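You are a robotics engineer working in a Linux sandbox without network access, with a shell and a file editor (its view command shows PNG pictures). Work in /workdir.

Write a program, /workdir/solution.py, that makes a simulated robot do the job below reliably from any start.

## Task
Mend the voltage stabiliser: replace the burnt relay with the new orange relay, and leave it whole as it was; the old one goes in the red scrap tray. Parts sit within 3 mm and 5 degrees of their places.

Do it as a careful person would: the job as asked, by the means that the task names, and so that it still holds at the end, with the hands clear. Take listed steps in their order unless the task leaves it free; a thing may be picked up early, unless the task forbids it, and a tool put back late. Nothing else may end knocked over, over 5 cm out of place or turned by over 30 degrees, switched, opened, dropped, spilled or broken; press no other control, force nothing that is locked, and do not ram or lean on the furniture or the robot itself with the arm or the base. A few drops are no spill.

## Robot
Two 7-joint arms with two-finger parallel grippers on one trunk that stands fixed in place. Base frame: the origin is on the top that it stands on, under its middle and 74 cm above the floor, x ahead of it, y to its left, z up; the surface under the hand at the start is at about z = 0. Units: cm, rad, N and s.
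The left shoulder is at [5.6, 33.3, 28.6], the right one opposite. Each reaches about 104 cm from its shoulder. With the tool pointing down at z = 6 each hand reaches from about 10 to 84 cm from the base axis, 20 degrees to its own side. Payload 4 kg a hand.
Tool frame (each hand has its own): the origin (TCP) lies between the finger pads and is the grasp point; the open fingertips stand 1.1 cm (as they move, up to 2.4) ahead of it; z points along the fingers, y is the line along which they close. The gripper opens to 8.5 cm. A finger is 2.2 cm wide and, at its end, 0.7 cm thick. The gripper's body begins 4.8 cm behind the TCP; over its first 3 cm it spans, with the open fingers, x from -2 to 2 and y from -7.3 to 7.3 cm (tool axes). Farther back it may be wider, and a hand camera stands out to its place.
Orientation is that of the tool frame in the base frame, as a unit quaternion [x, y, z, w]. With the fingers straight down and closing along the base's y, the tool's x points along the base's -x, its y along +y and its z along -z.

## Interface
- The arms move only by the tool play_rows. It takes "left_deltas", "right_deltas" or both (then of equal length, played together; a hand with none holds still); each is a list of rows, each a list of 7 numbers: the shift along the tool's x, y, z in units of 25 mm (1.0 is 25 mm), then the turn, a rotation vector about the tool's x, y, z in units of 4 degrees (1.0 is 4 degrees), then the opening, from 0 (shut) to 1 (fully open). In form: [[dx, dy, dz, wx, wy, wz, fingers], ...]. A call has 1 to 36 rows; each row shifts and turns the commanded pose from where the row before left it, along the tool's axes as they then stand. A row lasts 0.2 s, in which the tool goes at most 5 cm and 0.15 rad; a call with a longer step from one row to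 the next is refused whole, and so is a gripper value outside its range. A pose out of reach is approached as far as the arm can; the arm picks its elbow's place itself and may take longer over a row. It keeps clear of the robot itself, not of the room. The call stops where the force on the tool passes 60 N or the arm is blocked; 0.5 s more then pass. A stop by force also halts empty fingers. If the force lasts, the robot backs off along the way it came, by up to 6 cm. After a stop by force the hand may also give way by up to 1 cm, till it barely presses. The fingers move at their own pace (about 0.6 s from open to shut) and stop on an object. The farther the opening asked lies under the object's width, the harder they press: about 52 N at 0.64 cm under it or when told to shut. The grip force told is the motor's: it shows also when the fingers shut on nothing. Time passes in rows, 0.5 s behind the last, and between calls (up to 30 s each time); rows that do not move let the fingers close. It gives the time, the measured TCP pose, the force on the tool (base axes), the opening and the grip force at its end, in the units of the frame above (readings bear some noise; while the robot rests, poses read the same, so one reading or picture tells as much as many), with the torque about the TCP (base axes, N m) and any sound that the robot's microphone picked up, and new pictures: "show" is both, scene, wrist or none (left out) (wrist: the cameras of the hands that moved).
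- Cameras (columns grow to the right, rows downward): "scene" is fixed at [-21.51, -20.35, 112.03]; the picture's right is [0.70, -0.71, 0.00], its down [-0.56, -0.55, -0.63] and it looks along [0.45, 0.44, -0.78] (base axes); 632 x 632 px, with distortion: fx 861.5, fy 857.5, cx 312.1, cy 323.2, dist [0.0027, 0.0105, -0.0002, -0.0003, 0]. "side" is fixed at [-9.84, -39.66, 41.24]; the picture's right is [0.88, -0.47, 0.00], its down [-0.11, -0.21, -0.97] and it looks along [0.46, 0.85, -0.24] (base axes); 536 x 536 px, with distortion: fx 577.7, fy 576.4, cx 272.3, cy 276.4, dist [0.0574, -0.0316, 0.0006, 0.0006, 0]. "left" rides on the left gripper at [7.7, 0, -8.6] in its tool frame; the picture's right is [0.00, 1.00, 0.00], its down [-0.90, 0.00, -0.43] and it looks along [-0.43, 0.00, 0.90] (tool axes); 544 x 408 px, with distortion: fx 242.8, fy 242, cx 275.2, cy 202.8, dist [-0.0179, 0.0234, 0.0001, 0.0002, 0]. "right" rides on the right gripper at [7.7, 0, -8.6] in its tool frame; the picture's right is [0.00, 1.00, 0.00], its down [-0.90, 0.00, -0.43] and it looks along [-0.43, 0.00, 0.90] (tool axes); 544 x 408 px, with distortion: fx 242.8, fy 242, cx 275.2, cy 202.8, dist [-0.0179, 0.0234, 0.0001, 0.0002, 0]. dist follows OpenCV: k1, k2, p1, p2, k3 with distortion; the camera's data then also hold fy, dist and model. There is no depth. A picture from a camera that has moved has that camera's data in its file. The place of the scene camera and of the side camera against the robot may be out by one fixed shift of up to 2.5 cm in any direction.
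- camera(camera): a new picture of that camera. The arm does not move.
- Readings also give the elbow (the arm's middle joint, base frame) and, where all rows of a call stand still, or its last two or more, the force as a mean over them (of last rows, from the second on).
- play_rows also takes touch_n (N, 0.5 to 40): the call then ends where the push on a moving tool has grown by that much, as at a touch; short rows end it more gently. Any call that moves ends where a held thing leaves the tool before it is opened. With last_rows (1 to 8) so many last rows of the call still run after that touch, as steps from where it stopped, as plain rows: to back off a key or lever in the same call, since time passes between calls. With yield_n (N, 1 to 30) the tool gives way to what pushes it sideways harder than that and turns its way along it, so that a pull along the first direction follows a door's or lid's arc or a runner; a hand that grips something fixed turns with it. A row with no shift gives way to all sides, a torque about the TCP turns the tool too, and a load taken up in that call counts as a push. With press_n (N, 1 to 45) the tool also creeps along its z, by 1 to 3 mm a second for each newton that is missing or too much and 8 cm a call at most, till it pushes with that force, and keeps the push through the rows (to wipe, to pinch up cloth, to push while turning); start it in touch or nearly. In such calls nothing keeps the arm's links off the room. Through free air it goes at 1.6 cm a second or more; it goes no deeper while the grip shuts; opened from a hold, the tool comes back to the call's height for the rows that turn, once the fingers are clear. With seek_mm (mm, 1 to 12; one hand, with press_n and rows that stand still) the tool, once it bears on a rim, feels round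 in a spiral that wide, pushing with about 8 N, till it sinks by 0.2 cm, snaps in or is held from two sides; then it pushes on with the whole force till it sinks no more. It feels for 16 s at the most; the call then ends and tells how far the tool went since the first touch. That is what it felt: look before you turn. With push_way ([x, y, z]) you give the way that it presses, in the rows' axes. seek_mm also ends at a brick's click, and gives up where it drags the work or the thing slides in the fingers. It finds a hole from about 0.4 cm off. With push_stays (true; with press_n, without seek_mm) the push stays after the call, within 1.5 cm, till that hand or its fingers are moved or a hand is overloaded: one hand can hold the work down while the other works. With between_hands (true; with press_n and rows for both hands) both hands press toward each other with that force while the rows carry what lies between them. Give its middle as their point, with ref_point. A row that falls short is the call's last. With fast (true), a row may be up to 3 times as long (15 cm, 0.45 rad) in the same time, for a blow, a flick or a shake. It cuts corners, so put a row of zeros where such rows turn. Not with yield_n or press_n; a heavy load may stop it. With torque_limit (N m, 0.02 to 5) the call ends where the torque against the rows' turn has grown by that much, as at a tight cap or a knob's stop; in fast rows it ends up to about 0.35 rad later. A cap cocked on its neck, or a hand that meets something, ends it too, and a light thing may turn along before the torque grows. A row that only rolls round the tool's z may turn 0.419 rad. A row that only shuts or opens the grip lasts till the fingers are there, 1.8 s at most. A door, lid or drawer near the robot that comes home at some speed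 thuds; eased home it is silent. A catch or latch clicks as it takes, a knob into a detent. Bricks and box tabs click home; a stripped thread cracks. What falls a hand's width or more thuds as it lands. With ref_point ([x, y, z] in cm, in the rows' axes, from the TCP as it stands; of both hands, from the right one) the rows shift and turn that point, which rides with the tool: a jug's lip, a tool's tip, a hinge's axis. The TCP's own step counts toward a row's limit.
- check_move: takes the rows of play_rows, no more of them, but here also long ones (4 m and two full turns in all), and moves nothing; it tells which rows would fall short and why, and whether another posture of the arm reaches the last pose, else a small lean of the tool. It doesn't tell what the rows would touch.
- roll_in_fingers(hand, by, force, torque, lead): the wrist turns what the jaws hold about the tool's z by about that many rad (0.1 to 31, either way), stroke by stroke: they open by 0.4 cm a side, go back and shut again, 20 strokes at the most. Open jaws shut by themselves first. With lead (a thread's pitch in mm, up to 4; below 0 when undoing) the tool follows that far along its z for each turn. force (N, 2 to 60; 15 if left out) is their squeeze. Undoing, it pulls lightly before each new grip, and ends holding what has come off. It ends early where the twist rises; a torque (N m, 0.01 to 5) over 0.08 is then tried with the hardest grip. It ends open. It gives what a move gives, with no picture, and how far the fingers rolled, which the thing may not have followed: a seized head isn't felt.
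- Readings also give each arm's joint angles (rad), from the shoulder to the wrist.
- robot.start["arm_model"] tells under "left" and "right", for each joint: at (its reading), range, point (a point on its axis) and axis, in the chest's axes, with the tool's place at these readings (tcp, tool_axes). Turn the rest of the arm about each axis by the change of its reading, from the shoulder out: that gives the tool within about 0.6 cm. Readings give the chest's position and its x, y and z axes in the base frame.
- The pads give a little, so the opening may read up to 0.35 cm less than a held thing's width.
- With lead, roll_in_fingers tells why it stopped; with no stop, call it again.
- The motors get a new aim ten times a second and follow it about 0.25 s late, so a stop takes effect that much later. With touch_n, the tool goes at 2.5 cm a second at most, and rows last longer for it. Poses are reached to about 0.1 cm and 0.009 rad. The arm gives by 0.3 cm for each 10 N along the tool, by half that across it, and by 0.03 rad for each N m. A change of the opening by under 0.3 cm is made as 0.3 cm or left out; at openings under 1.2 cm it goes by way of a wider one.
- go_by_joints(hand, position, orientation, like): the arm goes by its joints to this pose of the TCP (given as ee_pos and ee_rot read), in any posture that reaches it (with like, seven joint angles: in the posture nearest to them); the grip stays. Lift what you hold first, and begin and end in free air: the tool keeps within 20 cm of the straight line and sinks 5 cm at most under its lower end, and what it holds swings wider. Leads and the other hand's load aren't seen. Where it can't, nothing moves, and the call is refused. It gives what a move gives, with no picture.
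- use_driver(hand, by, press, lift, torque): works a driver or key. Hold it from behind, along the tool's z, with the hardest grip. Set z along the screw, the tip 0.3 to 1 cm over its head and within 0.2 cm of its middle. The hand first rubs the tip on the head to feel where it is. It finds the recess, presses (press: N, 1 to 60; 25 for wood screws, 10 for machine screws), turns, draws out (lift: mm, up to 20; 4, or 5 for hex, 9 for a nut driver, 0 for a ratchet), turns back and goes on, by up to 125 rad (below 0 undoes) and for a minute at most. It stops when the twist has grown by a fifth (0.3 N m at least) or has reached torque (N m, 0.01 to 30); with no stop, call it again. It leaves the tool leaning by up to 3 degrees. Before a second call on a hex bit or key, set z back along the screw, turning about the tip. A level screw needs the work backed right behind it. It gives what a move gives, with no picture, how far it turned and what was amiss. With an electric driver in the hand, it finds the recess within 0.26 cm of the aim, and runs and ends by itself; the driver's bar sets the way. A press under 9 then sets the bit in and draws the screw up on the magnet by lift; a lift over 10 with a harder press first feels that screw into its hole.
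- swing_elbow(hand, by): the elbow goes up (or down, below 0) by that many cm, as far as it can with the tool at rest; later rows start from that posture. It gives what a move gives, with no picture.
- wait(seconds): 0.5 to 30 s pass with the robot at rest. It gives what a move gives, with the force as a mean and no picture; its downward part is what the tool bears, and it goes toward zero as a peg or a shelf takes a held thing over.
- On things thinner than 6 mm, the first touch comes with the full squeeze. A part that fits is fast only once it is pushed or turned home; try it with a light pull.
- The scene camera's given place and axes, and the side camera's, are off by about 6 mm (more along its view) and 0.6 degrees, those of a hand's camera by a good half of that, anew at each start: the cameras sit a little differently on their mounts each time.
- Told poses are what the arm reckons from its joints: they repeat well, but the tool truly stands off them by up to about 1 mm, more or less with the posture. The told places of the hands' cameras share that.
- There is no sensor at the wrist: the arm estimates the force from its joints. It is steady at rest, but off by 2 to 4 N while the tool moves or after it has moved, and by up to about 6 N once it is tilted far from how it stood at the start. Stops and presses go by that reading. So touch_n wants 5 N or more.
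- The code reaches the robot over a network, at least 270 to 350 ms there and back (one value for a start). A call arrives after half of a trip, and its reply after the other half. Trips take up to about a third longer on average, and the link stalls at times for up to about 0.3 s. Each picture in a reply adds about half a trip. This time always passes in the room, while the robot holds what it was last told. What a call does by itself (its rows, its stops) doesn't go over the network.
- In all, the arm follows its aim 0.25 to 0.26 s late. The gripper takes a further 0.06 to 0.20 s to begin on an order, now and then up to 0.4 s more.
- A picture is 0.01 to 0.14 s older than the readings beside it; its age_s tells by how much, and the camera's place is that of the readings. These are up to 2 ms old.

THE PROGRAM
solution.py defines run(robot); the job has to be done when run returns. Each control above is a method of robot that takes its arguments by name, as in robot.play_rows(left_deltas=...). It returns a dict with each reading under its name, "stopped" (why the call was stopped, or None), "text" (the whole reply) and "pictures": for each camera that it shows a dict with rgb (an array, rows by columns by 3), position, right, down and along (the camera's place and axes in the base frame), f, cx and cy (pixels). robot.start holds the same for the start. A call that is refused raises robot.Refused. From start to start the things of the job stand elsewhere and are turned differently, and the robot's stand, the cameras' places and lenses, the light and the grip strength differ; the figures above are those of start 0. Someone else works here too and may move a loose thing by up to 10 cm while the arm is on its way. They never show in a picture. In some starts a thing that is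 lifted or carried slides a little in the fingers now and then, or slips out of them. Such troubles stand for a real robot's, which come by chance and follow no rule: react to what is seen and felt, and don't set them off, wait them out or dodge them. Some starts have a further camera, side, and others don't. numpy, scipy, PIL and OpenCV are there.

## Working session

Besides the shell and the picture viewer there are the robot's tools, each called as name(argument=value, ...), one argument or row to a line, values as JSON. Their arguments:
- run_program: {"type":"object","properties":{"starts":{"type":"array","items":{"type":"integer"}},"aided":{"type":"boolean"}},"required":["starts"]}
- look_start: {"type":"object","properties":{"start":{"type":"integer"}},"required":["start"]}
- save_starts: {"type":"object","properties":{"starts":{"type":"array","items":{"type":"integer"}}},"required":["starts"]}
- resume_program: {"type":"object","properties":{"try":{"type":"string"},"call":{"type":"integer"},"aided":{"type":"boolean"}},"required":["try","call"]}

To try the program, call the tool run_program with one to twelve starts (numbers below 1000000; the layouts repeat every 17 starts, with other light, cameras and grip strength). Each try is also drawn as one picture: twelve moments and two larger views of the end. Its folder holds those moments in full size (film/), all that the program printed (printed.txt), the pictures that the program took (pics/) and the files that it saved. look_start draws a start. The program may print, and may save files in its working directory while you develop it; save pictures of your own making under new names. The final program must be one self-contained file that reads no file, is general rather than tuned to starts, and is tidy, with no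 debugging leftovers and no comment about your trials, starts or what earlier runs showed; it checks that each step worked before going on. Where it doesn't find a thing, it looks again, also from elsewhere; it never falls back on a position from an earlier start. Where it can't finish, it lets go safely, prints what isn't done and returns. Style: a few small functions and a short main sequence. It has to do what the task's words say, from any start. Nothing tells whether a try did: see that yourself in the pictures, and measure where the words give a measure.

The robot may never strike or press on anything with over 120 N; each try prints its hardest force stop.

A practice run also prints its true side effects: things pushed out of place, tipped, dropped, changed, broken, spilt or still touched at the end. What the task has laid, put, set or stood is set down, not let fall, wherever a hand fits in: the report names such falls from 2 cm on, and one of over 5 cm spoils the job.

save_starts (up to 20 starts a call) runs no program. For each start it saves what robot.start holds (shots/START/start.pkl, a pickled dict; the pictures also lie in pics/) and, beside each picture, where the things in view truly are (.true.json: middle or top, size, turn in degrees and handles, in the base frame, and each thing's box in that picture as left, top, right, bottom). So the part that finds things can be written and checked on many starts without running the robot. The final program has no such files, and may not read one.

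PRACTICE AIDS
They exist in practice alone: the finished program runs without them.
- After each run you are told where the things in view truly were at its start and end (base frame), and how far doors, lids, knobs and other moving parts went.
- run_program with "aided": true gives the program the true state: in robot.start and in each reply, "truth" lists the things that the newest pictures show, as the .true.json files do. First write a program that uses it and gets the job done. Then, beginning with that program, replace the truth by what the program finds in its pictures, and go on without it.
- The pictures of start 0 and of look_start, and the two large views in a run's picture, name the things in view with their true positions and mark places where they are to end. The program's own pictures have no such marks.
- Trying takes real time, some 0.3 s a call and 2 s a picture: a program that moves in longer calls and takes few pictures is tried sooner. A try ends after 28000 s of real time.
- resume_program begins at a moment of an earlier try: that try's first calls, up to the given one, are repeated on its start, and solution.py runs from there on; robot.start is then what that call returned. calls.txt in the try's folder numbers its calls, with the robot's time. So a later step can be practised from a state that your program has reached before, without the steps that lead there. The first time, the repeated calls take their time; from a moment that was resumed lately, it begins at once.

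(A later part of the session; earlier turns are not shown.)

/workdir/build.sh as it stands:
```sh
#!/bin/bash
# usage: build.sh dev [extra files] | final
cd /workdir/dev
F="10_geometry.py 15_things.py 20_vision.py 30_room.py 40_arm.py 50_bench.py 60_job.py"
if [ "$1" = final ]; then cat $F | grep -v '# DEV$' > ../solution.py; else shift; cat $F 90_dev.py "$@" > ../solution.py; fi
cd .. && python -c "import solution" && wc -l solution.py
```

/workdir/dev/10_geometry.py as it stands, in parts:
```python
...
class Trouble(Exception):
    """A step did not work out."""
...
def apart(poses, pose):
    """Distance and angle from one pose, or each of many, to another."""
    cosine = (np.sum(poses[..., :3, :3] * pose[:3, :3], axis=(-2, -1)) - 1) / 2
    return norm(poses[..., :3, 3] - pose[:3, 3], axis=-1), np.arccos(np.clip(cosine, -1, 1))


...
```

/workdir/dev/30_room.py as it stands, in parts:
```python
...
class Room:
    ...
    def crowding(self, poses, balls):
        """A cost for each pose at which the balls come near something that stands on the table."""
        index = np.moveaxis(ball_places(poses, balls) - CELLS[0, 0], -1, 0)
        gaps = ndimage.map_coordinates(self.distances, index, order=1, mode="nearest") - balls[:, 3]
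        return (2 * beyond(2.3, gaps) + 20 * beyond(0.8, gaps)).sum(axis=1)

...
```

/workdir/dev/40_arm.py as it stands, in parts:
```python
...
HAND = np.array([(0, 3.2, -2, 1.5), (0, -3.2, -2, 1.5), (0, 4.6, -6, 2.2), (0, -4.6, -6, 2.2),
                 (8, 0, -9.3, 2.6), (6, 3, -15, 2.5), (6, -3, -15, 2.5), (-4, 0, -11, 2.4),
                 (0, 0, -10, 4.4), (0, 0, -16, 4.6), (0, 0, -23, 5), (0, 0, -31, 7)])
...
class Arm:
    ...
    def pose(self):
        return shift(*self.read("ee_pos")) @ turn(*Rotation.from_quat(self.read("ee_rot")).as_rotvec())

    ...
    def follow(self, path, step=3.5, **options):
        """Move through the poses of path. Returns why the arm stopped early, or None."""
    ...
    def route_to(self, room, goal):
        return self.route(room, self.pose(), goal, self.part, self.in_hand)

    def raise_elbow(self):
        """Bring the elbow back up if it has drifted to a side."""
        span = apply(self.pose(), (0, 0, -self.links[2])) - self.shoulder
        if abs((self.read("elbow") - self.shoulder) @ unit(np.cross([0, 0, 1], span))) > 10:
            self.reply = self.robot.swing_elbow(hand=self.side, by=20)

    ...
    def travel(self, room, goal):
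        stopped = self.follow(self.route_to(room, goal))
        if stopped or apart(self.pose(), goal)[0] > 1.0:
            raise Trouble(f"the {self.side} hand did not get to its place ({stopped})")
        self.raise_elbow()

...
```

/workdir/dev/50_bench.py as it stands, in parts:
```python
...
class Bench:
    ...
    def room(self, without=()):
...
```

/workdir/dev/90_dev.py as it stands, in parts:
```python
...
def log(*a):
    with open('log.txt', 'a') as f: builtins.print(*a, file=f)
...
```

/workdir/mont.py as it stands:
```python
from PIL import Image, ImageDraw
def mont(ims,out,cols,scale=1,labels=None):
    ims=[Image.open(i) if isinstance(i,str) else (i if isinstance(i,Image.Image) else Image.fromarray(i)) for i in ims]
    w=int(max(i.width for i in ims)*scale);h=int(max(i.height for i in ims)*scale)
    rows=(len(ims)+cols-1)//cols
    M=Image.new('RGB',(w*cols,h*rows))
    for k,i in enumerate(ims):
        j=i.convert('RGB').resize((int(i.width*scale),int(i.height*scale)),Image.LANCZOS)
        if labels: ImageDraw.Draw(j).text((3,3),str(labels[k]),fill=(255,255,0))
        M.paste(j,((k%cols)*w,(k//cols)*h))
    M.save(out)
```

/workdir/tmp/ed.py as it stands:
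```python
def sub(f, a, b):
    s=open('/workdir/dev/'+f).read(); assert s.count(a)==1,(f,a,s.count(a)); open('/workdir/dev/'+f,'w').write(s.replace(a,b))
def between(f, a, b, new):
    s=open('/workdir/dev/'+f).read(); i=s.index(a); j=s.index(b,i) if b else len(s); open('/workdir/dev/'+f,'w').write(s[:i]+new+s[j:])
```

```bash
cd /workdir; sed -n 820,1200p solution.py; ./build.sh final; diff solution.py old/final_068.py; cp old/final_068.py solution.py
```

```text
        self.heights[footprint(pose @ shift(*centre), size, 2.0)] = 0

    def forget(self, thing, near):
        thing = STABILISER if thing in self.seated else thing
        self.loose.pop(thing, None)
        self.overview = []
        if near is not None:
            self.searches[thing] = cycle([near, near, None])

    def room(self, without=()):
        poses = dict(self.loose)
        if STABILISER in poses and COVER in self.seated:
            poses[COVER] = self.seat(COVER)
        things = [(pose @ shift(*centre), size)
                  for thing, pose in poses.items() if thing not in without for centre, size in thing.blocks]
        feet = [(shift(*self.arm.shoulder), (9, 9, 22)), (shift(*self.idle_arm.shoulder), (9, 9, 50))]
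        mast = [(shift(), (12, 10, 26)), (shift(x=-6), (13, 5, 100))]
        return Room(self.heights, self.bare, things + feet + mast)

    def change_arms(self):
        arm = self.arm
        arm.travel(self.room(), arm.from_polar(28, 0.3 * arm.outward, 38, arm.polar(arm.pose())[3], 0))
        self.arm, self.idle_arm = self.idle_arm, arm

    def survey(self):
        """Look over the table from high up, from other places each time."""
        arm, views = self.arm, []
        nearer, aside = (0, 6)[self.surveys % 2], (0, -0.3, 0.25)[self.surveys % 3]
        self.surveys += 1
        for radius, bearing, lean in LOOKOUTS:
            arm.travel(self.room(), arm.from_polar(radius - nearer, (bearing + aside) * arm.outward, 38, 0, lean))
            views.append(arm.look(self.loose))
        heights, bare = map_table(views)
        self.overview, self.heights, self.bare = views, np.minimum(self.heights, heights), self.bare | bare
        return views

    def close_view(self, point, twist, distance):
        """A slanting picture of a point from one side."""
        arm, room = self.arm, self.room()
        arm.unwind(room)
        yaw, ahead = heading(point - arm.shoulder) + twist, CAMERA + distance * unit([-0.3, 0, 0.95])
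        options = np.array(list(product((-0.6, -0.3, 0, 0.3, 0.6), np.arange(-0.55, 0.7, 0.15), range(0, 20, 4))))
        tools = np.array([tool_pose(point, yaw + more, lean) @ shift(*-ahead) @ shift(z=-back)
                          for more, lean, back in options])
        penalties = (options - (0, -0.1, 0)) ** 2 @ (4, 8, 0.2)
        penalties += 10 * room.crowding(tools, load(arm.part, arm.in_hand))
        if STABILISER in self.loose:
            eyes, corners = tools[:, None, :3] @ (*CAMERA, 1), around(point, 1.5, 3)
            penalties += 2 * hidden_by_case(self.loose[STABILISER], eyes, corners).sum(axis=1)
        arm.travel_to_best(room, tools, penalties)
        return arm.look(self.loose)

    def places(self, thing, near):
        """Where a thing may rest: on or beside the bare table and, if it is a part, on other things."""
        heights, cells = self.room().heights, np.s_[::thing.grid, ::thing.grid]
        if near is None:
            open_cells = ndimage.distance_transform_edt(~self.bare) < (5 if thing.holds else 12)
            return CELLS[cells][open_cells[cells]]
        close = norm(CELLS[..., :2] - near[:2, 3], axis=-1) < (26 if thing is COVER else 18)
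        layers = [(heights < 8, 0.0)]
        if thing.holds:
            on_case = footprint(self.where(STABILISER) @ shift(*CASE[0]), CASE[1], 3)
            layers += [(heights < 8, 2.0), *((on_case, level) for level in (5.0, 7.4, 9.5, 11.5))]
        return np.vstack([CELLS[cells][(close & layer)[cells]] + (0, 0, level) for layer, level in layers])

    def vacant(self, thing, poses):
        """For each pose, whether a part can be there: outside the case and the other parts."""
        if not thing.holds:
            return np.ones(len(poses), bool)
        work = self.where(STABILISER)
        inside = np.abs(ball_places(inv(work) @ poses, np.array(thing.balls)) - CASE[0]) < np.divide(CASE[1], 2)
        filled = (SOCKETS[:, 0] != self.seats[NEW][0, 3]) | bool(self.seated - {COVER})
        others = np.vstack([apply(work, SOCKETS[filled]),
                            *(pose[:3, 3] for part, pose in self.loose.items() if part.holds)])
        return ~inside.all(axis=2).any(axis=1) & (norm(poses[:, None, :3, 3] - others, axis=2) > 2.4).all(axis=1)

    def fits(self, thing, views, rest, places, tries, play):
        poses = placed(spun([rest], thing.degrees), places)
        fits = find(views, thing, poses[self.vacant(thing, poses)], tries, play)
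        return [(score, pose) for score, pose in fits if self.vacant(thing, pose[None])[0]]

    def guesses(self, thing, views, places):
        """A few poses at which the views show something like the thing, the likeliest first."""
        fits, poses = [], []
        if thing is COVER:
            fits = sift(views, 3, self.room(), tumbled(self.room(), places))
        else:
            for rest in thing.rests[:3]:
                fits += self.fits(thing, views, rest, coloured(views, thing, rest, places), 12,
                                  ANYHOW if places[:, 2].any() else ON_ITS_LEVEL)
        for score, pose in sorted(fits, key=lambda fit: -fit[0]):
            if score > 0.2 and all(apart(pose, other)[0] > 2.5 for other in poses):
                poses.append(pose)
        return poses[:3]

    def inspect(self, thing, guess, earlier_views):
        """Fit a thing, in whichever way it rests, to close pictures from two sides."""
        point = apply(guess, thing.fine["point"].mean(axis=0))
        views = [self.close_view(point, twist, 21 if thing.holds else 25) for twist in (1.3, -1.3)]
        if thing is STABILISER:
            return self.calibrate(views, earlier_views, guess)
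        if thing is COVER:
            return fit_cover([*earlier_views, *views, self.close_view(point, 0, 21)], self.room(), guess)
        fits, below = [], (*guess[:2, 3], TRAY_FLOOR * self.in_tray(guess))
        for index, rest in enumerate(thing.rests):
            for place, play, doubt in ((below, ON_ITS_LEVEL, 0.0), ((guess - rest)[:3, 3], ANYHOW, DOUBT)):
                fits += [(score - doubt - 0.1 * (index > 2), pose)
                         for score, pose in self.fits(thing, views, rest, around(place, 2, 1), 8, play)]
        return best(fits)

    def calibrate(self, views, earlier_views, guess):
        """Fit the stabiliser together with the camera's mount, from places all along its row of relays."""
        fits = []
        for along in np.arange(-6, 6.1, 0.5):
            self.arm.mount_error = np.zeros(6)
            pose = refine(views, STABILISER.rough, guess @ shift(along), WITH_MOUNT, (1.2, 0.6))
            pose = refine(earlier_views + views, STABILISER.fine, pose, WITH_MOUNT, (0.4, 0.4))
            score, pose = best(match(views, STABILISER, way_round) for way_round in spun_in_place(pose, 180))
            doubt = 0.01 * beyond(np.abs(self.arm.mount_error / WITH_MOUNT[6:]), 2.0).sum()
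            fits.append((score - doubt, pose, self.arm.mount_error))
        score, pose, self.arm.mount_error = best(fits)
        return score, pose

    def locate(self, thing):
        """Seek a thing about the place where it was lost, or else all over the table."""
        near = next(self.searches[thing]) if thing in self.searches else None
        if near is None:
            views = self.overview or self.survey()
        else:
            views = [self.close_view(np.array([*near[:2, 3], 7]), twist, 29) for twist in (-1.4, 0, 1.4)]
        fits = []
        for guess in self.guesses(thing, views, self.places(thing, near)):
            fits.append(self.inspect(thing, guess, views))
            if fits[-1][0] > thing.found + 0.15:
                break
        score, pose = best(fits)
        if score < thing.found:
            raise Lost(thing, None, "was not found")
        if thing is COVER and near is not None and pose[2, 2] > 0.9 and pose[:, 0] @ near[:, 0] < 0:
            pose = pose @ turn(z=np.pi)  # its two ends look alike
        self.note(thing, pose)

    def check(self, thing):
        """Look at a thing from where the hand is, and give its corrected pose."""
        if thing in self.seated:
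            return self.check(STABILISER) @ self.seats[thing]
        expected, views = self.loose[thing], [self.arm.look(self.loose)]
        turns = spun_in_place(expected, 90 if thing is NEW and expected[2, 2] > 0.99 else 360)
        fits = [match(views, thing, guess) for guess in placed(turns, around((0, 0, 0), 0.7, 0.7))]
        pose = max(fits, key=lambda fit: fit[0] - 0.08 * apart(fit[1], expected)[0])[1]
        if not shows(views, thing.fine, pose, 0.2, thing.there):
            raise Lost(thing, expected, "is not where it was")
        self.loose[thing] = pose
        return pose

    def confirm(self, thing):
        """Make sure that a thing has stayed as it was while the hand came close."""
        thing = STABILISER if thing in self.seated else thing
        views = [self.arm.look(self.loose)]
        if not shows(views, thing.rough, self.loose[thing], 0.4, thing.close):
            raise Lost(thing, self.loose[thing], "has moved")


# ---------------------------------------------------------------- handling the parts

def pick(bench, part, goals, penalties=0.0):
    """Take a part up in a grip that suits the goals."""
    arm, at = bench.arm, bench.where(part)
    arm.unwind(bench.room())
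    grip, width = choose_grip(arm, bench.room(without=[part]), part, at, goals, penalties)
    arm.travel(bench.room(), approach(part, at @ grip))
    at, expected = bench.check(part), at
    if apart(at, expected)[1] > 0.4:
        raise Trouble(f"the {part.name} is turned")
    arm.fingers(width + (1.2 if part in bench.seated else 2.0))
    arm.follow([shift(z=-1) @ approach(part, at @ grip), at @ grip], 1.0, touch_n=10)
    if apart(arm.pose(), at @ grip)[0] > 0.5:
        raise Lost(part, at, "did not go between the fingers")
    bench.confirm(part)
    arm.fingers(0)
    if abs(arm.read("opening") - width) > 0.6:
        raise Lost(part, at, "is not properly between the fingers")
    arm.part, arm.in_hand, arm.width, arm.sounds = part, inv(grip), width, []
    pull_free(bench, part)


def pull_free(bench, part):
    """Lift the held part slowly, or with a short tug if it sits so tight that the stabiliser comes along."""
    arm = bench.arm
    bench.loose.pop(part, None)
    for height, step in ((2.2, 0.25), (2.8, 3.0)):
        try:
            arm.rise(height, step)
        finally:
            if arm.last_heard("pop", "snap"):
                bench.seated.discard(part)
        if arm.read("ft_force")[2] > -20:
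            bench.seated.discard(part)
            arm.rise(HOVER - height)
            return
        arm.rise(-height, 0.25)
    arm.let_go()
    raise Trouble(f"the {part.name} does not come free")


def bring(bench, part, goals, penalties=0.0):
    """Bring a part over the best of the goals, and give that goal's index."""
    arm = bench.arm
    if arm.part is not part:
        pick(bench, part, goals, penalties)
    return arm.travel_to_best(bench.room(), goals @ inv(arm.in_hand), penalties, HOVER)


def set_down(bench, goal):
    """Lower the held part by feel, as it may have slid in the fingers, and let it go."""
    arm, part = bench.arm, bench.arm.part
    tool = goal @ inv(arm.in_hand)
    if arm.follow([shift(z=HOVER - 1) @ tool, shift(z=3.3) @ tool], 1.0, touch_n=8):
        raise Trouble(f"something is under the {part.name}")
    if not arm.follow([shift(z=-2.3) @ tool], 0.16, touch_n=6):
        raise Trouble(f"nothing bears the {part.name}")
    bench.loose[part] = goal
    arm.let_go()


def free_spots(bench, room, part, rest, next_goals, next_penalties):
    """Poses on the table for a part, with the cost of leaving it there and later taking it on."""
    goals, penalties = room.spots(part, rest)
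    radius = norm(goals[:, :2, 3] - bench.arm.shoulder[:2], axis=1)
    penalties += 0.1 * (apart(goals, bench.seat(part))[0] + beyond(28.0, radius) + beyond(16.0, goals[:, 0, 3]))
    for other, pose in bench.loose.items():
        if other.holds and other is not part:
            penalties += 0.1 * beyond(18.0, apart(goals, pose)[0])
    penalties += onward_cost(bench.arm, room, part, goals, next_goals, next_penalties)
    return goals[penalties < UNFIT], penalties[penalties < UNFIT]


def put_aside(bench, part):
    """Put a part on the table: upright if the hand can turn it that far in one go, or else ready for that."""
    room, later_room = bench.room(without=[part]), bench.room(without=[part, *bench.seated])
    upright = free_spots(bench, later_room, part, part.rests[0], bench.seat(part)[None], 0.0)
    lying = [free_spots(bench, room, part, rest, *upright) for rest in part.rests if abs(rest[2, 2]) < 0.5]
    goals, penalties = map(np.concatenate, zip(upright, *lying))
    set_down(bench, goals[bring(bench, part, goals, penalties - penalties.min(initial=UNFIT))])
    bench.check(part)


def push_home(bench, part):
    """Push the held part into its seat, feeling about for it if need be. Tells whether it snapped in."""
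    arm = bench.arm
    tool = bench.check(STABILISER) @ bench.seats[part] @ inv(arm.in_hand)
    if arm.follow([shift(z=HOVER - 1) @ tool, shift(z=2.2) @ tool], 1.0, touch_n=8):
        return False
    bench.confirm(STABILISER)
    arm.sounds = []
    arm.follow([shift(z=-0.3) @ tool], 0.15, touch_n=8)
    touch = arm.pose()[2, 3] - tool[2, 3]
    arm.press(45)
    if not arm.last_heard("snap", "pop"):
        arm.ease_off()
        arm.follow([shift(z=touch + 0.6) @ tool], 0.5)
        arm.press(40, seek_mm=4)
        arm.press(45)
    arm.ease_off()
    return arm.last_heard("snap", "pop")


# ---------------------------------------------------------------- the job

def look_around(bench, work):
    """The arms take turns to seek the work; the one on its side then does the job."""
    if work not in bench.loose and bench.surveys % 3 == 0:
        bench.change_arms()
    if bench.where(work)[1, 3] * bench.arm.outward < 0:
        bench.change_arms()
        bench.forget(work, bench.where(work))
    for thing in (work, TRAY, NEW):
        bench.where(thing)


def stand_on_table(bench, part):
    for _ in range(5):
        if bench.arm.part is not part and np.allclose(bench.where(part)[2], part.rests[0][2], atol=0.01):
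            return
        put_aside(bench, part)
    raise Trouble(f"the {part.name} does not stand")


def single_out(bench, part):
    """The burnt relay is the one whose top is not orange."""
    view = bench.close_view(apply(bench.where(STABILISER), BOARD[0]), 0.0, 22)
    tops = [apply(bench.where(STABILISER), around(socket + (0, -0.2, 1.7), 0.6, 0.3)) for socket in SOCKETS]
    orange = np.array([np.median(view.strength(points, ORANGE)) for points in tops])
    burnt = orange < (orange.min() + orange.max()) / 2 - 0.1
    if burnt.sum() != 1:
        raise Lost(part, bench.where(STABILISER), "does not stand out")
    bench.seats[part] = bench.seats[NEW] = shift(*SOCKETS[burnt][0])


def scrap(bench, part):
    if bench.arm.part is not part and bench.in_tray(bench.where(part)):
        if bench.arm.mishaps_near(bench.where(part)) > 2:
            return print(f"The {part.name} has fallen into the tray and cannot be taken up again.")
    in_tray = spun([shift(z=TRAY_FLOOR) @ rest for rest in part.rests], 30)
    index = bring(bench, part, bench.where(TRAY) @ in_tray)
    tray = bench.check(TRAY)
    set_down(bench, tray @ in_tray[index])
    if apart(bench.check(TRAY), tray)[0] > 2:
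        raise Lost(part, tray, "may have missed the tray")


def fit(bench, part):
    if bench.arm.part is not part:
        if bench.arm.mishaps_near(bench.where(part)) > 1:
            put_aside(bench, part)
        stand_on_table(bench, part)
    bring(bench, part, bench.seat(part)[None])
    if not push_home(bench, part):
        raise Trouble(f"the {part.name} did not snap in")
    bench.arm.let_go()
    if not bench.arm.last_heard("snap", "pop"):
        raise Lost(part, bench.seat(part), "came loose again")
    bench.seated.add(part)


def recover(bench, trouble):
    """Get clear after trouble, and put down what is held unless only its goal has to be found again."""
    arm = bench.arm
    arm.mishaps.append(arm.pose())
    if isinstance(trouble, Lost):
        bench.forget(trouble.thing, trouble.near)
    if not arm.part:
        return arm.let_go()
    arm.back_off()
    if not isinstance(trouble, Lost):
        arm.unwind(bench.room())
        put_aside(bench, arm.part)


def empty_hand(arm):
    """Lower what is held until something bears it, let go and get clear."""
    with suppress(Lost):
        if arm.part:
            arm.rise(2 - arm.pose()[2, 3], 0.3, touch_n=6)
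    arm.let_go()


def attempt(bench, step, thing):
    """Try a step again after each trouble, up to a limit. Tells whether it worked."""
    trouble = None
    for _ in range(20):
        try:
            if trouble:
                recover(bench, trouble)
            step(bench, thing)
            return True
        except (Trouble, bench.arm.robot.Refused) as error:
            trouble = error
            print(f"Trouble: {error}.")
    empty_hand(bench.arm)
    return False


STEPS = [("find the stabiliser, the tray and the new relay", look_around, STABILISER),
         ("stand the new relay on its pins", stand_on_table, NEW),
         ("take the cover off", stand_on_table, COVER),
         ("find the burnt relay", single_out, BURNT),
         ("put the burnt relay in the scrap tray", scrap, BURNT),
         ("plug the new relay in", fit, NEW),
         ("put the cover back", fit, COVER)]


def run(robot):
    bench, undone = Bench(robot), []
    for text, step, thing in STEPS:
        stuck = undone and BURNT in bench.seated
        if stuck or not attempt(bench, step, thing):
            undone.append(text)
    bench.arm.back_off()
    print(f"Not done: {'; '.join(undone)}." if undone else "The stabiliser is mended.")
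1204 solution.py
767,771c767
<     """How the arm best takes the part to one of the goals: the grip, the part's pose in the hand, its width.
< 
<     After a mishap, a relay that lies may also be pinched askew: the closing fingers then turn it square.
<     """
<     skews = np.linspace(-0.5, 0.5, 5) if arm.mishaps and part is not COVER and at[2, 2] < 0.5 else [0]
---
>     """The grip, and its width, with which the arm best takes the part to one of the goals."""
773,778c769,773
<     for cost, square, width in grips(part, at):
<         starts, ends = at @ [turn(*skew * at[2, :3]) for skew in skews] @ square, goals @ square
<         cost += 60 * np.abs(skews) + np.maximum(arm.cost(room, starts), arm.cost(room, approach(part, starts)))
<         if cost.min() < UNFIT and len(goals):
<             totals = cost.min() + penalties + arm.cost(room, ends) + way_cost(at @ square, ends)
<             choices.append((starts[cost.argmin()], ends[totals.argmin()], inv(square), width))
---
>     for cost, grip, width in grips(part, at):
>         cost += arm.cost(room, np.array([at @ grip, approach(part, at @ grip)])).max()
>         if cost < UNFIT and len(goals):
>             totals = cost + penalties + arm.cost(room, goals @ grip) + way_cost(at @ grip, goals @ grip)
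>             choices.append((grip, width, goals[totals.argmin()]))
781,784c776,779
<         start, end, in_hand, width = choices[index]
<         onward = arm.route(room, *shift(z=HOVER) @ [start, end], part, in_hand)
<         if arm.can_follow([*arm.route_to(room, approach(part, start)), start, *onward, end]):
<             return inv(at) @ start, in_hand, width
---
>         grip, width, goal = choices[index]
>         onward = arm.route(room, *shift(z=HOVER) @ [at, goal] @ grip, part, inv(grip))
>         if arm.can_follow([*arm.route_to(room, approach(part, at @ grip)), at @ grip, *onward, goal @ grip]):
>             return grip, width
994c989
<     grip, in_hand, width = choose_grip(arm, bench.room(without=[part]), part, at, goals, penalties)
---
>     grip, width = choose_grip(arm, bench.room(without=[part]), part, at, goals, penalties)
1007c1002
<     arm.part, arm.in_hand, arm.width, arm.sounds = part, in_hand, width, []
---
>     arm.part, arm.in_hand, arm.width, arm.sounds = part, inv(grip), width, []
```

```bash
cd /workdir; ls runs | tail -20; ls runs/071*; cat dev/x_rel.py; cat dev/90_dev.py; cat tmp/dl.py; cat tmp/ed.py
```

```text
067_start422
067_start423
068_start501
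068_start502
068_start503
068_start504
068_start505
068_start506
068_start507
068_start508
068_start509
068_start510
068_start511
068_start512
069_start504
070_start504
071_start0
071_start11
071_start16
071_start9
runs/071_start0:
calls.txt
film
film.png
joints.txt
log.txt
meta.txt
pics
printed.txt
solution.py

runs/071_start11:
calls.txt
film
film.png
joints.txt
log.txt
meta.txt
pics
printed.txt
solution.py

runs/071_start16:
calls.txt
film
film.png
joints.txt
log.txt
meta.txt
pics
printed.txt
solution.py

runs/071_start9:
calls.txt
film
film.png
joints.txt
log.txt
meta.txt
pics
printed.txt
solution.py


# DEV harness: lets the new relay fall beside the case, to practise the recovery
RNG = [None]
def _drop(bench, part):
    arm, rng = bench.arm, RNG[0]
    if arm.part is not part: stand_on_table(bench, part)
    C = bench.where(STABILISER)
    for _ in range(99):
        p = rng.uniform(-1, 1, 2) * (13, 9.5); q = apply(C, (*p, 0))
        if (abs(p[0]) > 11 or abs(p[1]) > 7.3) and q[1] < C[1, 3] + 3 and q[0] < C[0, 3] + 5 and norm(q[:2] - arm.shoulder[:2]) > 11: break
    goals = placed(spun([shift(z=7)], 30), [q])
    bring(bench, part, goals)
    near = arm.pose() @ arm.in_hand; arm.part = None; arm.fingers(4); log('DROP'); SEEN.clear()
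    recover(bench, Lost(part, near, 'dropped'))
STEPS[2:] = [("drop", _drop, NEW), STEPS[1]] * 4
_run = run
def run(robot):
    RNG[0] = np.random.default_rng(int(robot.start['pictures']['left']['f'] * 1000) + 1)
    _run(robot)
SEEN = []
def print(*a):
    log('!!', *a)
    if SEEN[-2:] != [a, a]: builtins.print(*a)
    SEEN.append(a)
    if len(SEEN) > 8: raise SystemError('practice cut short')


# DEV harness: logging only
import json, sys, time, builtins
np.set_printoptions(precision=2, suppress=True, linewidth=200)
def log(*a):
    with open('log.txt', 'a') as f: builtins.print(*a, file=f)
def print(*a):
    log('!!', *a); builtins.print(*a)
KNOWN = {}
TRUE = {'stabiliser': 'voltage stabiliser', 'scrap tray': 'red scrap tray', 'new relay': 'orange relay', 'burnt relay': 'burnt relay', 'cover': 'clear cover'}
def note_truth(r):
    T = r.get('truth') or []
    for x in sorted(T, key=lambda x: x['name'] != 'voltage stabiliser'):
        n = x['name']
        if 'centre' not in x or len(x.get('size', [])) < 3 or n not in TRUE.values(): continue
        if n == 'orange relay':
            s = KNOWN.get('voltage stabiliser')
            if 8.9 < x['centre'][2] < 9.3 and (s is None or 4 < norm(np.subtract(x['centre'], s['centre'])[:2]) < 6): continue
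        KNOWN[n] = {k: x.get(k) for k in ('centre', 'yaw', 'tilt')}
def report(tag, thing, score, pose):
    x = KNOWN.get(TRUE[thing.name]); e = ''
    if x and pose is not None:
        c = apply(pose, (0, 0, {'cover': -2.7, 'stabiliser': 3.9, 'scrap tray': 1.5}.get(thing.name, -0.43)))
        e = f"err {c - x['centre']} yaw {np.degrees(wrap(heading(pose[:, 0]) - np.radians(x['yaw']))):.1f} tilt {np.degrees(np.arccos(np.clip(pose[2, 2], -1, 1))):.0f}/{x['tilt']}"
    log(f'{tag} #{SHOT[0] - 1}', thing.name, round(score, 2), None if pose is None else pose[:3, 3], e)
SHOT = [0]
def _look(self, known):
    r = self.robot.camera(camera=self.side); note_truth(r); SHOT[0] += 1
    f = sys._getframe(1); tags = []
    while f and len(tags) < 3:
        if f.f_code.co_name[0] != '<': tags.append(f.f_code.co_name)
        f = f.f_back
    with open('meta.txt', 'a') as o: builtins.print(json.dumps(dict(tag=' '.join(tags), side=self.side, tool=self.pose().tolist(), opening=self.read('opening'), mount=self.mount_error.tolist(), known=KNOWN, loose={t.name: p.tolist() for t, p in BENCH[0].loose.items()}, held=self.part and (self.pose() @ self.in_hand).tolist())), file=o)
    if self.part and KNOWN: report('   held', self.part, 0, self.pose() @ self.in_hand)
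    return View(self, r['pictures'][self.side], known)
Arm.look = _look
BENCH = [None]
_attempt = attempt
def attempt(bench, step, thing):
    BENCH[0] = bench
    log('==', step.__name__, thing.name, 't', bench.arm.reply.get('time'), 'cpu', round(time.process_time()))
    return _attempt(bench, step, thing)
_run0 = run
def run(robot):
    play = robot.play_rows
    def play_rows(**k):
        r = play(**k); arm = BENCH[0].arm; old = arm.reply; arm.reply = r
        with open('joints.txt', 'a') as o: builtins.print(r['time'], SHOT[0], arm.polar(arm.pose()), np.array(arm.read('joint angles')), r.get('heard') or '', r['stopped'] or '', file=o)
        arm.reply = old
        return r
    robot.play_rows = play_rows
    _run0(robot)
import sys,glob,re
for f in sorted(glob.glob(f'/workdir/runs/{sys.argv[1]}*/log.txt')):
    print('#####',f.split('/')[-2]); L=[l.rstrip() for l in open(f) if 'guess' not in l]; on=False; n=0
    for l,m in zip(L,L[1:]+['']):
        if l=='DROP': on=True; print('DROP'); continue
        if '_drop' in l: on=False
        if 'grip?' in l and 'grip?' in m: n+=1; continue
        if l.startswith('!!') or on and re.match(r'inspect|   grip|check|   set',l):
            l=re.sub(r' +',' ',l.replace('new relay ',''))
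            if 'grip?' in l: l=re.match(r'.*skew \S+ \S+',l)[0]+f' ({n} refused)'
            if l.startswith('check'):
                l='  ck '+l[l.index('err'):]
                e=[float(x) for x in re.findall(r'-?\d+\.\d*',l)[:3]]
                if max(map(abs,e))<.3: continue
            if l.startswith(' set') and abs(float(re.findall(r'-?\d+\.\d*',l)[2]))<.5: continue
            print(l[:110])
        n=0
def sub(f, a, b):
    s=open('/workdir/dev/'+f).read(); assert s.count(a)==1,(f,a,s.count(a)); open('/workdir/dev/'+f,'w').write(s.replace(a,b))
def between(f, a, b, new):
    s=open('/workdir/dev/'+f).read(); i=s.index(a); j=s.index(b,i) if b else len(s); open('/workdir/dev/'+f,'w').write(s[:i]+new+s[j:])
```

```bash
cd /workdir; python tmp/dl.py 071 | cut -c1-220 | head -120
```

```text
##### 071_start0
DROP
inspect #23 0.68 [10.25 24.51 1.4 ] err [-0.14 0.12 0. ] yaw 179.1 tilt 90/90
 grip? 98.5 [10.2 -1.09 2.71 -0.47 -0.61] skew 0.25 4.3 (5 refused)
 grip? 20.7 [47.28 -1.48 2.68 -0.89 -0. ] skew 0.0 2.4 (0 refused)
 grip? 8.9 [31.59 -1.25 2.83 -0.32 -0.7 ] skew 0.0 2.4 (0 refused)
DROP
inspect #39 0.5 [15.63 20.89 2.6 ] err [-0.1 0.15 0.01] yaw 1.8 tilt 26/26
 grip? 227.8 [15.81 -0.92 3.85 -1.14 -0.44] skew 0.0 2.4 (0 refused)
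!! Trouble: the left hand did not get to its place (stopped in row 14 (left hand): the force on the tool passe
 grip? 240.2 [15.81 -0.92 3.85 2. 0.44] skew 0.0 2.4 (0 refused)
!! Trouble: the did not go between the fingers.
inspect #45 0.4 [15.88 21.02 2.6 ] err [ 0.28 0.42 -0.03] yaw -1.3 tilt 0/27
inspect #47 0.3 [15.69 20.65 1.2 ] err [ 0.12 -0.38 -1. ] yaw 119.6 tilt 90/27
inspect #49 0.09 [29.58 32.22 9.29] err [13.99 11.19 7.04] yaw -63.3 tilt 83/27
!! Trouble: the was not found.
inspect #54 0.55 [15.67 20.93 2.66] err [-0.07 0.18 0.09] yaw 1.1 tilt 28/27
inspect #56 0.3 [15.44 20.27 1.2 ] err [-0.37 -0.71 -1. ] yaw 86.5 tilt 90/27
inspect #58 0.18 [24.38 34.05 1.2 ] err [ 9.21 13.49 -1. ] yaw -150.0 tilt 90/27
 grip? 243.3 [15.76 -0.91 3.96 -1.15 -0.35] skew 0.0 2.4 (0 refused)
!! Trouble: the left hand did not get to its place (stopped in row 22 (left hand): the force on the tool passe
 grip? 249.5 [15.79 -0.91 3.9 2. 0.44] skew 0.0 2.4 (0 refused)
!! Trouble: the left hand did not get to its place (stopped in row 3 (left hand): the force on the tool passed
!! Trouble: the cannot be moved from where it seems to be.
inspect #63 0.55 [15.63 20.85 2.68] err [-0.1 0.1 0.1] yaw 0.8 tilt 27/27
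inspect #65 0.17 [25.42 34.06 1.2 ] err [ 9.81 13.89 -1. ] yaw -65.4 tilt 90/27
!! Trouble: the cannot be moved from where it seems to be.
inspect #70 0.3 [15.7 20.68 2.89] err [-0.02 -0.02 0.3 ] yaw -8.6 tilt 22/27
inspect #72 0.15 [23.45 33.67 9.9 ] err [ 7.42 13.06 7.74] yaw 25.0 tilt 94/27
inspect #74 0.23 [23.54 36.01 1.2 ] err [ 7.94 14.98 -1. ] yaw 113.9 tilt 90/27
!! Trouble: the was not found.
inspect #79 0.45 [15.67 20.82 2.6 ] err [ 0.07 0.22 -0.03] yaw -3.0 tilt 0/27
inspect #81 0.14 [23.38 33.66 9.82] err [ 7.35 13.04 7.65] yaw 25.5 tilt 94/27
!! Trouble: the is turned.
##### 071_start11
!! Trouble: the is not where it was.
DROP
inspect #26 0.78 [11.27 -0.23 1.2 ] err [ 0.03 -0.1 0. ] yaw -1.3 tilt 90/90
 grip? 66.0 [34.48 -1.41 2.85 0.19 -0.61] skew 0.5 2.8 (0 refused)
!! Trouble: the has moved.
inspect #33 0.75 [11.32 -0.24 1.2 ] err [ 0.08 -0.12 0. ] yaw -1.1 tilt 90/90
 grip? 83.3 [33.47 -1.41 2.85 2.33 -0.26] skew 0.5 2.8 (0 refused)
 grip? 21.3 [36.48 -0.8 2.74 1.83 0.79] skew 0.0 2.8 (0 refused)
DROP
inspect #46 0.45 [10.67 20.47 2.6 ] err [-0.03 -0.13 -0.03] yaw -4.0 tilt 0/0
!! Trouble: the did not go between the fingers.
!! Trouble: the did not go between the fingers.
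!! Trouble: the was not found.
!! Trouble: the is not where it was.
!! Trouble: the did not go between the fingers.
!! Trouble: the did not go between the fingers.
!! Trouble: the is not where it was.
!! Trouble: the did not go between the fingers.
!! Trouble: the did not go between the fingers.
##### 071_start16
DROP
inspect #25 0.68 [17.57 25.34 1.2 ] err [-0.11 0.11 0. ] yaw 0.5 tilt 90/90
 grip? 26.4 [13.96 -0.65 2.81 -1.45 -0.7 ] skew 0.0 2.8 (0 refused)
!! Trouble: the has moved.
inspect #32 0.68 [17.56 25.32 1.2 ] err [-0.13 0.09 0. ] yaw 0.4 tilt 90/90
 grip? 62.9 [13.96 -0.65 2.81 -1.45 -0.7 ] skew 0.0 2.8 (1 refused)
!! Trouble: the has moved.
inspect #39 0.68 [17.58 25.32 1.2 ] err [-0.11 0.09 0. ] yaw 0.7 tilt 90/90
 grip? 86.4 [14.26 -0.66 2.65 1.95 0.87] skew 0.25 2.8 (1 refused)
DROP
inspect #49 0.75 [ 8.52 26.21 1.2 ] err [-0.06 -0.01 0. ] yaw -0.7 tilt 90/90
 grip? 241.7 [ 7.66 -1.34 2.74 -1.1 -0.79] skew 0.5 2.8 (13 refused)
!! Trouble: the cannot be moved from where it seems to be.
inspect #54 0.9 [ 8.45 26.12 1.2 ] err [-0.13 -0.09 0. ] yaw -0.2 tilt 90/90
 grip? 249.4 [ 7.74 -1.35 2.74 2.06 0.79] skew 0.5 2.8 (15 refused)
!! Trouble: the cannot be moved from where it seems to be.
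inspect #59 0.91 [ 8.46 26.11 1.2 ] err [-0.12 -0.1 0. ] yaw 0.1 tilt 90/90
 grip? 242.4 [ 7.75 -1.35 2.74 -1.08 -0.79] skew 0.5 2.8 (14 refused)
!! Trouble: the cannot be moved from where it seems to be.
inspect #64 0.9 [ 8.45 26.13 1.2 ] err [-0.13 -0.08 0. ] yaw -0.1 tilt 90/90
 grip? 225.6 [ 7.92 -1.18 2.71 2.96 0.61] skew 0.0 4.3 (14 refused)
!! Trouble: the cannot be moved from where it seems to be.
inspect #69 0.89 [ 8.46 26.13 1.2 ] err [-0.12 -0.08 0. ] yaw 0.1 tilt 90/90
 grip? 242.6 [ 7.73 -1.35 2.74 -1.08 -0.79] skew 0.5 2.8 (14 refused)
!! Trouble: the cannot be moved from where it seems to be.
inspect #74 0.89 [ 8.45 26.11 1.2 ] err [-0.12 -0.1 0. ] yaw -0.2 tilt 90/90
 grip? 248.0 [ 7.75 -1.35 2.74 2.06 0.79] skew 0.5 2.8 (15 refused)
!! Trouble: the cannot be moved from where it seems to be.
inspect #79 0.89 [ 8.46 26.1 1.2 ] err [-0.12 -0.11 0. ] yaw 0.2 tilt 90/90
 grip? 243.2 [ 7.77 -1.35 2.74 -1.07 -0.79] skew 0.5 2.8 (14 refused)
!! Trouble: the cannot be moved from where it seems to be.
inspect #84 0.91 [ 8.46 26.1 1.2 ] err [-0.12 -0.11 0. ] yaw 0.1 tilt 90/90
 grip? 240.7 [ 7.76 -1.35 2.74 -1.08 -0.79] skew 0.5 2.8 (14 refused)
!! Trouble: the cannot be moved from where it seems to be.
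inspect #89 0.9 [ 8.47 26.11 1.2 ] err [-0.11 -0.1 0. ] yaw -0.1 tilt 90/90
 grip? 249.1 [ 7.75 -1.35 2.74 2.06 0.79] skew 0.5 2.8 (15 refused)
!! Trouble: the cannot be moved from where it seems to be.
##### 071_start9
DROP
inspect #23 0.7 [17.82 36.8 1.2 ] err [-0.02 0.06 0. ] yaw -178.9 tilt 90/90
!! Trouble: the cannot be moved from where it seems to be.
inspect #28 0.84 [17.82 36.79 1.2 ] err [-0.04 0.03 0. ] yaw -1.3 tilt 90/90
!! Trouble: the cannot be moved from where it seems to be.
inspect #33 0.89 [17.82 36.82 1.2 ] err [-0.04 0.06 0. ] yaw -0.8 tilt 90/90
!! Trouble: the cannot be moved from where it seems to be.
inspect #38 0.57 [17.76 36.75 1.2 ] err [-0.12 -0.01 0. ] yaw -3.1 tilt 90/90
inspect #40 0.13 [24.87 40.81 13.01] err [ 6.73 4.36 11.39] yaw -92.4 tilt 9/90
!! Trouble: the cannot be moved from where it seems to be.
inspect #45 0.72 [17.82 36.78 1.2 ] err [-0.04 0.02 0. ] yaw -0.7 tilt 90/90
!! Trouble: the cannot be moved from where it seems to be.
inspect #50 0.62 [17.81 36.79 1.2 ] err [-0.05 0.04 0. ] yaw -0.7 tilt 90/90
!! Trouble: the cannot be moved from where it seems to be.
inspect #55 0.09 [25.2 41.75 14.08] err [ 7.32 5.72 12.93] yaw 116.0 tilt 96/90
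inspect #57 0.64 [17.85 36.76 1.2 ] err [-0.01 0. 0. ] yaw -0.7 tilt 90/90
!! Trouble: the cannot be moved from where it seems to be.
inspect #62 0.77 [17.83 36.82 1.2 ] err [-0.02 0.07 0. ] yaw -179.3 tilt 90/90
!! Trouble: the cannot be moved from where it seems to be.
inspect #67 0.88 [17.83 36.79 1.2 ] err [-0.04 0.03 0. ] yaw -1.7 tilt 90/90
!! Trouble: the cannot be moved from where it seems to be.
```

```bash
cd /workdir/tmp; cp -r ../dev ../old/dev_071; grep -n "def travel" -A8 ../dev/40_arm.py; grep -n "itertools" ../dev/*.py; grep -n "close=" ../dev/15_things.py; grep -n "DEV" ../dev/[1-6]*.py | cut -c1-200
```

```text
193:    def travel(self, room, goal):
194-        stopped = self.follow(self.route_to(room, goal))
195-        if stopped or apart(self.pose(), goal)[0] > 1.0:
196-            raise Trouble(f"the {self.side} hand did not get to its place ({stopped})")
197-        self.raise_elbow()
198-
199:    def travel_to_best(self, room, tools, penalties, above=0.0):
200-        """Travel to, or above, the cheapest of the tool poses that is in reach, and give its index."""
201-        for index in cheapest(tools, penalties + self.cost(room, tools) + way_cost(self.pose(), tools)):
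202-            goal = shift(z=above) @ tools[index]
203-            if self.can_follow([*self.route_to(room, goal), tools[index]]):
204-                self.travel(room, goal)
205-                return index
206-        raise Trouble(f"the {self.side} hand finds no way to its place")
207-
../dev/10_geometry.py:8:from itertools import cycle, product
68:    found=0.6, there=0.6, close=0.3, grid=2, degrees=10, rests=[shift()],
72:    strength=-0.2, found=0.55, there=0.62, close=0.3, grid=2, degrees=15, rests=[shift()],
79:    strength=0.3, found=0.43, there=0.33, close=0.25, grid=1, degrees=45,
85:    strength=-0.55, found=0.5, there=0.45, close=0.05)
88:    found=0.46, there=0.37, close=0.15, grid=1, degrees=12,
../dev/40_arm.py:191:            log('   unwound', np.array(joints), np.array(self.read("joint angles")))  # DEV
../dev/40_arm.py:280:        log('   grip?', round(costs[index], 1), arm.polar(start), 'skew', apart(start @ in_hand, at)[1].round(2), width, end[:3, 3], arm.polar(end))  # DEV
../dev/50_bench.py:130:                if len(poses) < 5: report('   guess', thing, score, pose)  # DEV
../dev/50_bench.py:159:        log('   mount', self.arm.mount_error[:3], np.degrees(self.arm.mount_error[3:]))  # DEV
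../dev/50_bench.py:160:        self.tried = fits  # DEV
../dev/50_bench.py:173:            report('inspect', thing, *fits[-1])  # DEV
../dev/50_bench.py:191:        report('check', thing, likeness(views, thing.fine, pose[None], 0.2, thing.there)[0], pose)  # DEV
../dev/50_bench.py:201:        report('confirm', thing, likeness(views, thing.rough, self.loose[thing][None], 0.4, thing.close)[0], self.loose[thing])  # DEV
../dev/60_job.py:59:    log('   set', arm.pose()[:3, 3] - tool[:3, 3])  # DEV
../dev/60_job.py:96:    log('   touch', arm.pose()[:3, 3] - tool[:3, 3], arm.sounds)  # DEV
../dev/60_job.py:99:        log('   NO SNAP', arm.pose()[:3, 3] - tool[:3, 3], arm.sounds)  # DEV
../dev/60_job.py:104:    log('   pressed', arm.pose()[:3, 3] - tool[:3, 3], arm.sounds)  # DEV
../dev/60_job.py:106:    log('   eased', arm.pose()[:3, 3] - tool[:3, 3], arm.read('ft_force'))  # DEV
../dev/60_job.py:136:    log('   orange', orange)  # DEV
```

```bash
cd /workdir/tmp; python - <<'E'
from ed import *
sub('10_geometry.py','from itertools import cycle, product','from itertools import cycle, groupby, product')
between('40_arm.py','    def travel(self, room, goal):','    def travel_to_best','''    def travel(self, room, goal):
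        """Go to a pose. Where the hand comes very close to things, it goes slowly and stops at a touch."""
        path = self.route_to(room, goal)
        for tight, poses in groupby(path, lambda pose: room.crowding(pose[None], HAND)[0] > 20):
            if tight: log('   TIGHT', room.crowding(np.array(path), HAND))  # DEV
            if self.follow(list(poses), **({"touch_n": 12} if tight else {})):
                raise Trouble(f"the {self.side} hand was stopped on its way")
        if apart(self.pose(), goal)[0] > 1.0:
            raise Trouble(f"the {self.side} hand did not get to its place")
        self.raise_elbow()

''')
sub('15_things.py','there=0.33, close=0.25','there=0.33, close=0.15')
E
cd ..; grep -h "^confirm" runs/071*/log.txt | grep "new relay" | awk '{print $5}' | sort -n | head -20 | tr '\n' ' '; ./build.sh dev x_rel.py
```

```text
0.05 0.12 0.13 0.37 0.43 0.47 0.52 0.58 0.62 0.68 0.71 0.75 0.77 0.79 0.81 0.82 0.87 0.87 0.87 0.87 1302 solution.py
```

```bash
cd /workdir/tmp; cat cf2.py; echo ----; cat f422.py; echo ----; cat data.py; grep -h "^confirm" ../runs/071*/log.txt | grep "new relay" | awk '$5<0.45'; ls ../data | tr '\n' ' ' | cut -c1-1500
```

```text
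from maps import *
from multiprocessing import Pool
np.set_printoptions(precision=2,suppress=True,linewidth=200)
st=R.start
def told(p):
    T=np.eye(4); T[:3]=np.transpose([p[k] for k in("right","down","along","position")]); return T
T0=shift(*st['left_ee_pos'])@turn(*Rotation.from_quat(st['left_ee_rot']).as_rotvec())
MOUNT=inv(T0)@told(st['pictures']['left'])
LAY={401:(34.9,22.6,86),402:(20,27.8,82),403:(32.6,36.1,115),404:(28.6,27,108),405:(18.6,20,88),406:(22.5,19.8,97),407:(28.6,28.2,95),408:(24.1,20.8,92),409:(35.9,22.4,96.5),410:(21.8,20.2,84),411:(19.4,18.7,87),412:(19,20.6,86),413:(20.6,31.1,94),414:(20,14.4,88),415:(14.6,15.6,101),416:(22.1,35.3,84),417:(27.6,36.4,123)}
LAY={k%17:v for k,v in LAY.items()}
def one(RUN):
    A=FA(); x,y,d=LAY[int(RUN[-3:])%17]; C=flat(x,y,np.radians(d)); out=[]
    fs=sorted(glob.glob(RUN+'/*left.png'))[1:]
    def tool(f): return told(json.load(open(f[:-3]+'json')))@inv(MOUNT)
    def V(f,known=None,op=8.5):
        m=dict(file=f,opening=op,tool=tool(f)); A.m=m
        return View(A,picture(m),{STABILISER:C} if known is None else known)
    sv=[V(f,{}) for f in fs[:5]]; cv=[V(f,{}) for f in fs[5:7]]
    C=refine(cv,STABILISER.rough,C,WITH_MOUNT,(1.2,.6)); C=refine(sv+cv,STABILISER.fine,C,WITH_MOUNT,(.4,.4))
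    for f,g in zip(fs,fs[1:]):
        a,b=tool(f),tool(g); d=(a-b)[:3,3]
        if apart(a,b)[1]>.3 or norm(d[:2])>1.5 or not 3<d[2]<7.5: continue
        v=V(f)
        if norm((b-C)[:2,3])<2.5: th=STABILISER; sc,P=match([v],th,C); op=3.0
        elif b[2,3]>6: th=COVER; sc,P=best(find([v],th,placed(spun(th.rests[:1],10),around((*b[:2,3],0),1,1)),4)); op=3.4
        else: th=NEW; sc,P=best(sum([find([v],th,placed(spun([r],15),around((*b[:2,3],0),1,1)),4) for r in th.rests[:5]],[])); op=4.6
        w=V(g,op=op)
        out.append((th.name,RUN[-3:],g[-12:-9],round(sc,2),*[round(likeness([w],sh,P[None],.4,th.close-.03)[0],2) for sh in (th.fine,th.rough)],*[round(likeness([w],sh,(shift(dx,dy)@P)[None],.4,th.close-.03)[0],2) for dx,dy in ((3,1),) for sh in (th.fine,th.rough)]))
    return out
with Pool(2) as p: O=sum(p.map(one,sorted(glob.glob('/workdir/data/06[67]*'))),[])
for n in ('new relay','cover','stabiliser'):
    o=[x for x in O if x[0]==n]; a=np.array([x[3:] for x in o]); print(n,len(o)); print(np.percentile(a,[0,10,50,90,100],axis=0))
    for x in sorted(o,key=lambda x:min(x[4:6]))[:8]: print('  ',*x[1:])
----
from maps import *
from vis import draw
np.set_printoptions(precision=2,suppress=True,linewidth=200)
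RUN='/workdir/data/067_start422/'
st=R.start
def told(p):
    T=np.eye(4); T[:3]=np.transpose([p[k] for k in("right","down","along","position")]); return T
T0=shift(*st['left_ee_pos'])@turn(*Rotation.from_quat(st['left_ee_rot']).as_rotvec())
MOUNT=inv(T0)@told(st['pictures']['left'])
A=FA()
CASEP=flat(18.6,20,np.radians(88)); TRAYP=flat(37.9,31,np.radians(4))
def V(i,known=None,op=8.5):
    m=dict(file=f'{RUN}{i:03d}_left.png',opening=op); p=picture(m); m['tool']=told(p)@inv(MOUNT); A.m=m
    return View(A,p,{STABILISER:CASEP,TRAY:TRAYP} if known is None else known)
IDS=[int(os.path.basename(f)[:3]) for f in sorted(glob.glob(RUN+'*left.png'))][1:]
b=Bench(R()); b.arm,b.idle_arm=b.idle_arm,b.arm
sv=[V(i,{}) for i in IDS[:5]]; cv=[V(i,{}) for i in IDS[5:7]]
P=refine(cv,STABILISER.rough,CASEP,WITH_MOUNT,(1.2,.6)); P=refine(sv+cv,STABILISER.fine,P,WITH_MOUNT,(.4,.4))
b.note(STABILISER,CASEP); b.note(TRAY,TRAYP)
print(A.mount_error,P[:3,3])
ims=[]
for ids,xy,ck,cf in (((122,125),(15,3),129,132),((149,152),(15,3),156,159),((221,224),(34,12),201,205)):
    views=[V(i) for i in ids]
    g=best(b.fits(NEW,views,NEW.rests[1],around((*xy,0),5,1),8,ON_ITS_LEVEL))[1]
    for k,rest in enumerate(NEW.rests):
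      for play in (ON_ITS_LEVEL,ANYHOW):
        sc,P=best(b.fits(NEW,views,rest,around((*g[:2,3],0),2,1),8,play))
        s2,P2=match([V(ck)],NEW,P); v=V(cf,op=4.4)
        print(ids,k,'any' if play is ANYHOW else 'lev',round(sc,2),P[:3,3],P[2,:3],'check',round(s2,2),P2[:3,3],'confirm fine/rough',likeness([v],NEW.fine,P2[None],.4,.22),likeness([v],NEW.rough,P2[None],.4,.22),likeness([v],NEW.fine,P2[None],.2,.22))
        if k in (3,4) and play is ON_ITS_LEVEL: ims.append(draw(v,[(NEW.fine,P2)],3,400))
sheet(ims,3)
----
import sys,glob,json,os; sys.path.insert(0,'/workdir')
import numpy as np, cv2
from mont import mont
def shots(r):
    fs=sorted(f for f in glob.glob(f'/workdir/data/{r}/*.png') if not os.path.basename(f).startswith('000') and ('left' in f or 'right' in f))
    out=[]
    if not glob.glob(f'/workdir/data/{r}/000*'): fs=fs[-len(open(f'/workdir/runs/{r}/meta.txt').readlines()):]
    for f,l in zip(fs,open(f'/workdir/runs/{r}/meta.txt')):
        m=json.loads(l); m['file']=f; m['run']=r; m['tool']=np.array(m['tool']); m['i']=len(out); out.append(m)
    return out
def picture(m):
    p=json.load(open(m['file'][:-3]+'json')); p['rgb']=cv2.imread(m['file'])[...,::-1].copy(); return p
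RUNS=[os.path.basename(os.path.dirname(f)) for f in sorted(glob.glob('/workdir/runs/*/meta.txt')) if int(f.split('/')[-2][:3])>=12]
def runs(*n): return [r for r in RUNS if int(r[:3]) in n]
confirm #28 new relay 0.43 [ 10.17 -13.97   1.4 ] err [-0.02  0.13  0.  ] yaw -179.2 tilt 90/90
confirm #31 new relay 0.37 [15.91  3.98  1.4 ] err [-0.09  0.11  0.  ] yaw -179.2 tilt 90/90
confirm #28 new relay 0.05 [11.25 -0.38  1.2 ] err [-0.01 -0.25  0.  ] yaw 2.0 tilt 90/90
confirm #27 new relay 0.13 [17.66 25.37  1.2 ] err [-0.03  0.14  0.  ] yaw 0.5 tilt 90/90
confirm #34 new relay 0.12 [17.67 25.42  1.2 ] err [-0.02  0.19  0.  ] yaw 0.3 tilt 90/90
066_start312 066_start401 066_start402 066_start403 066_start404 066_start405 066_start406 066_start407 066_start408 066_start409 066_start410 066_start411 067_start412 067_start413 067_start414 067_start415 067_start416 067_start417 067_start418 067_start419 067_start420 067_start421 067_start422 067_start423 068_start501 068_start502 068_start503 068_start504 068_start505 068_start506 068_start507 068_start508 068_start509 068_start510 068_start511 068_start512 070_start504 071_start0 071_start11 071_start16 071_start9 
```

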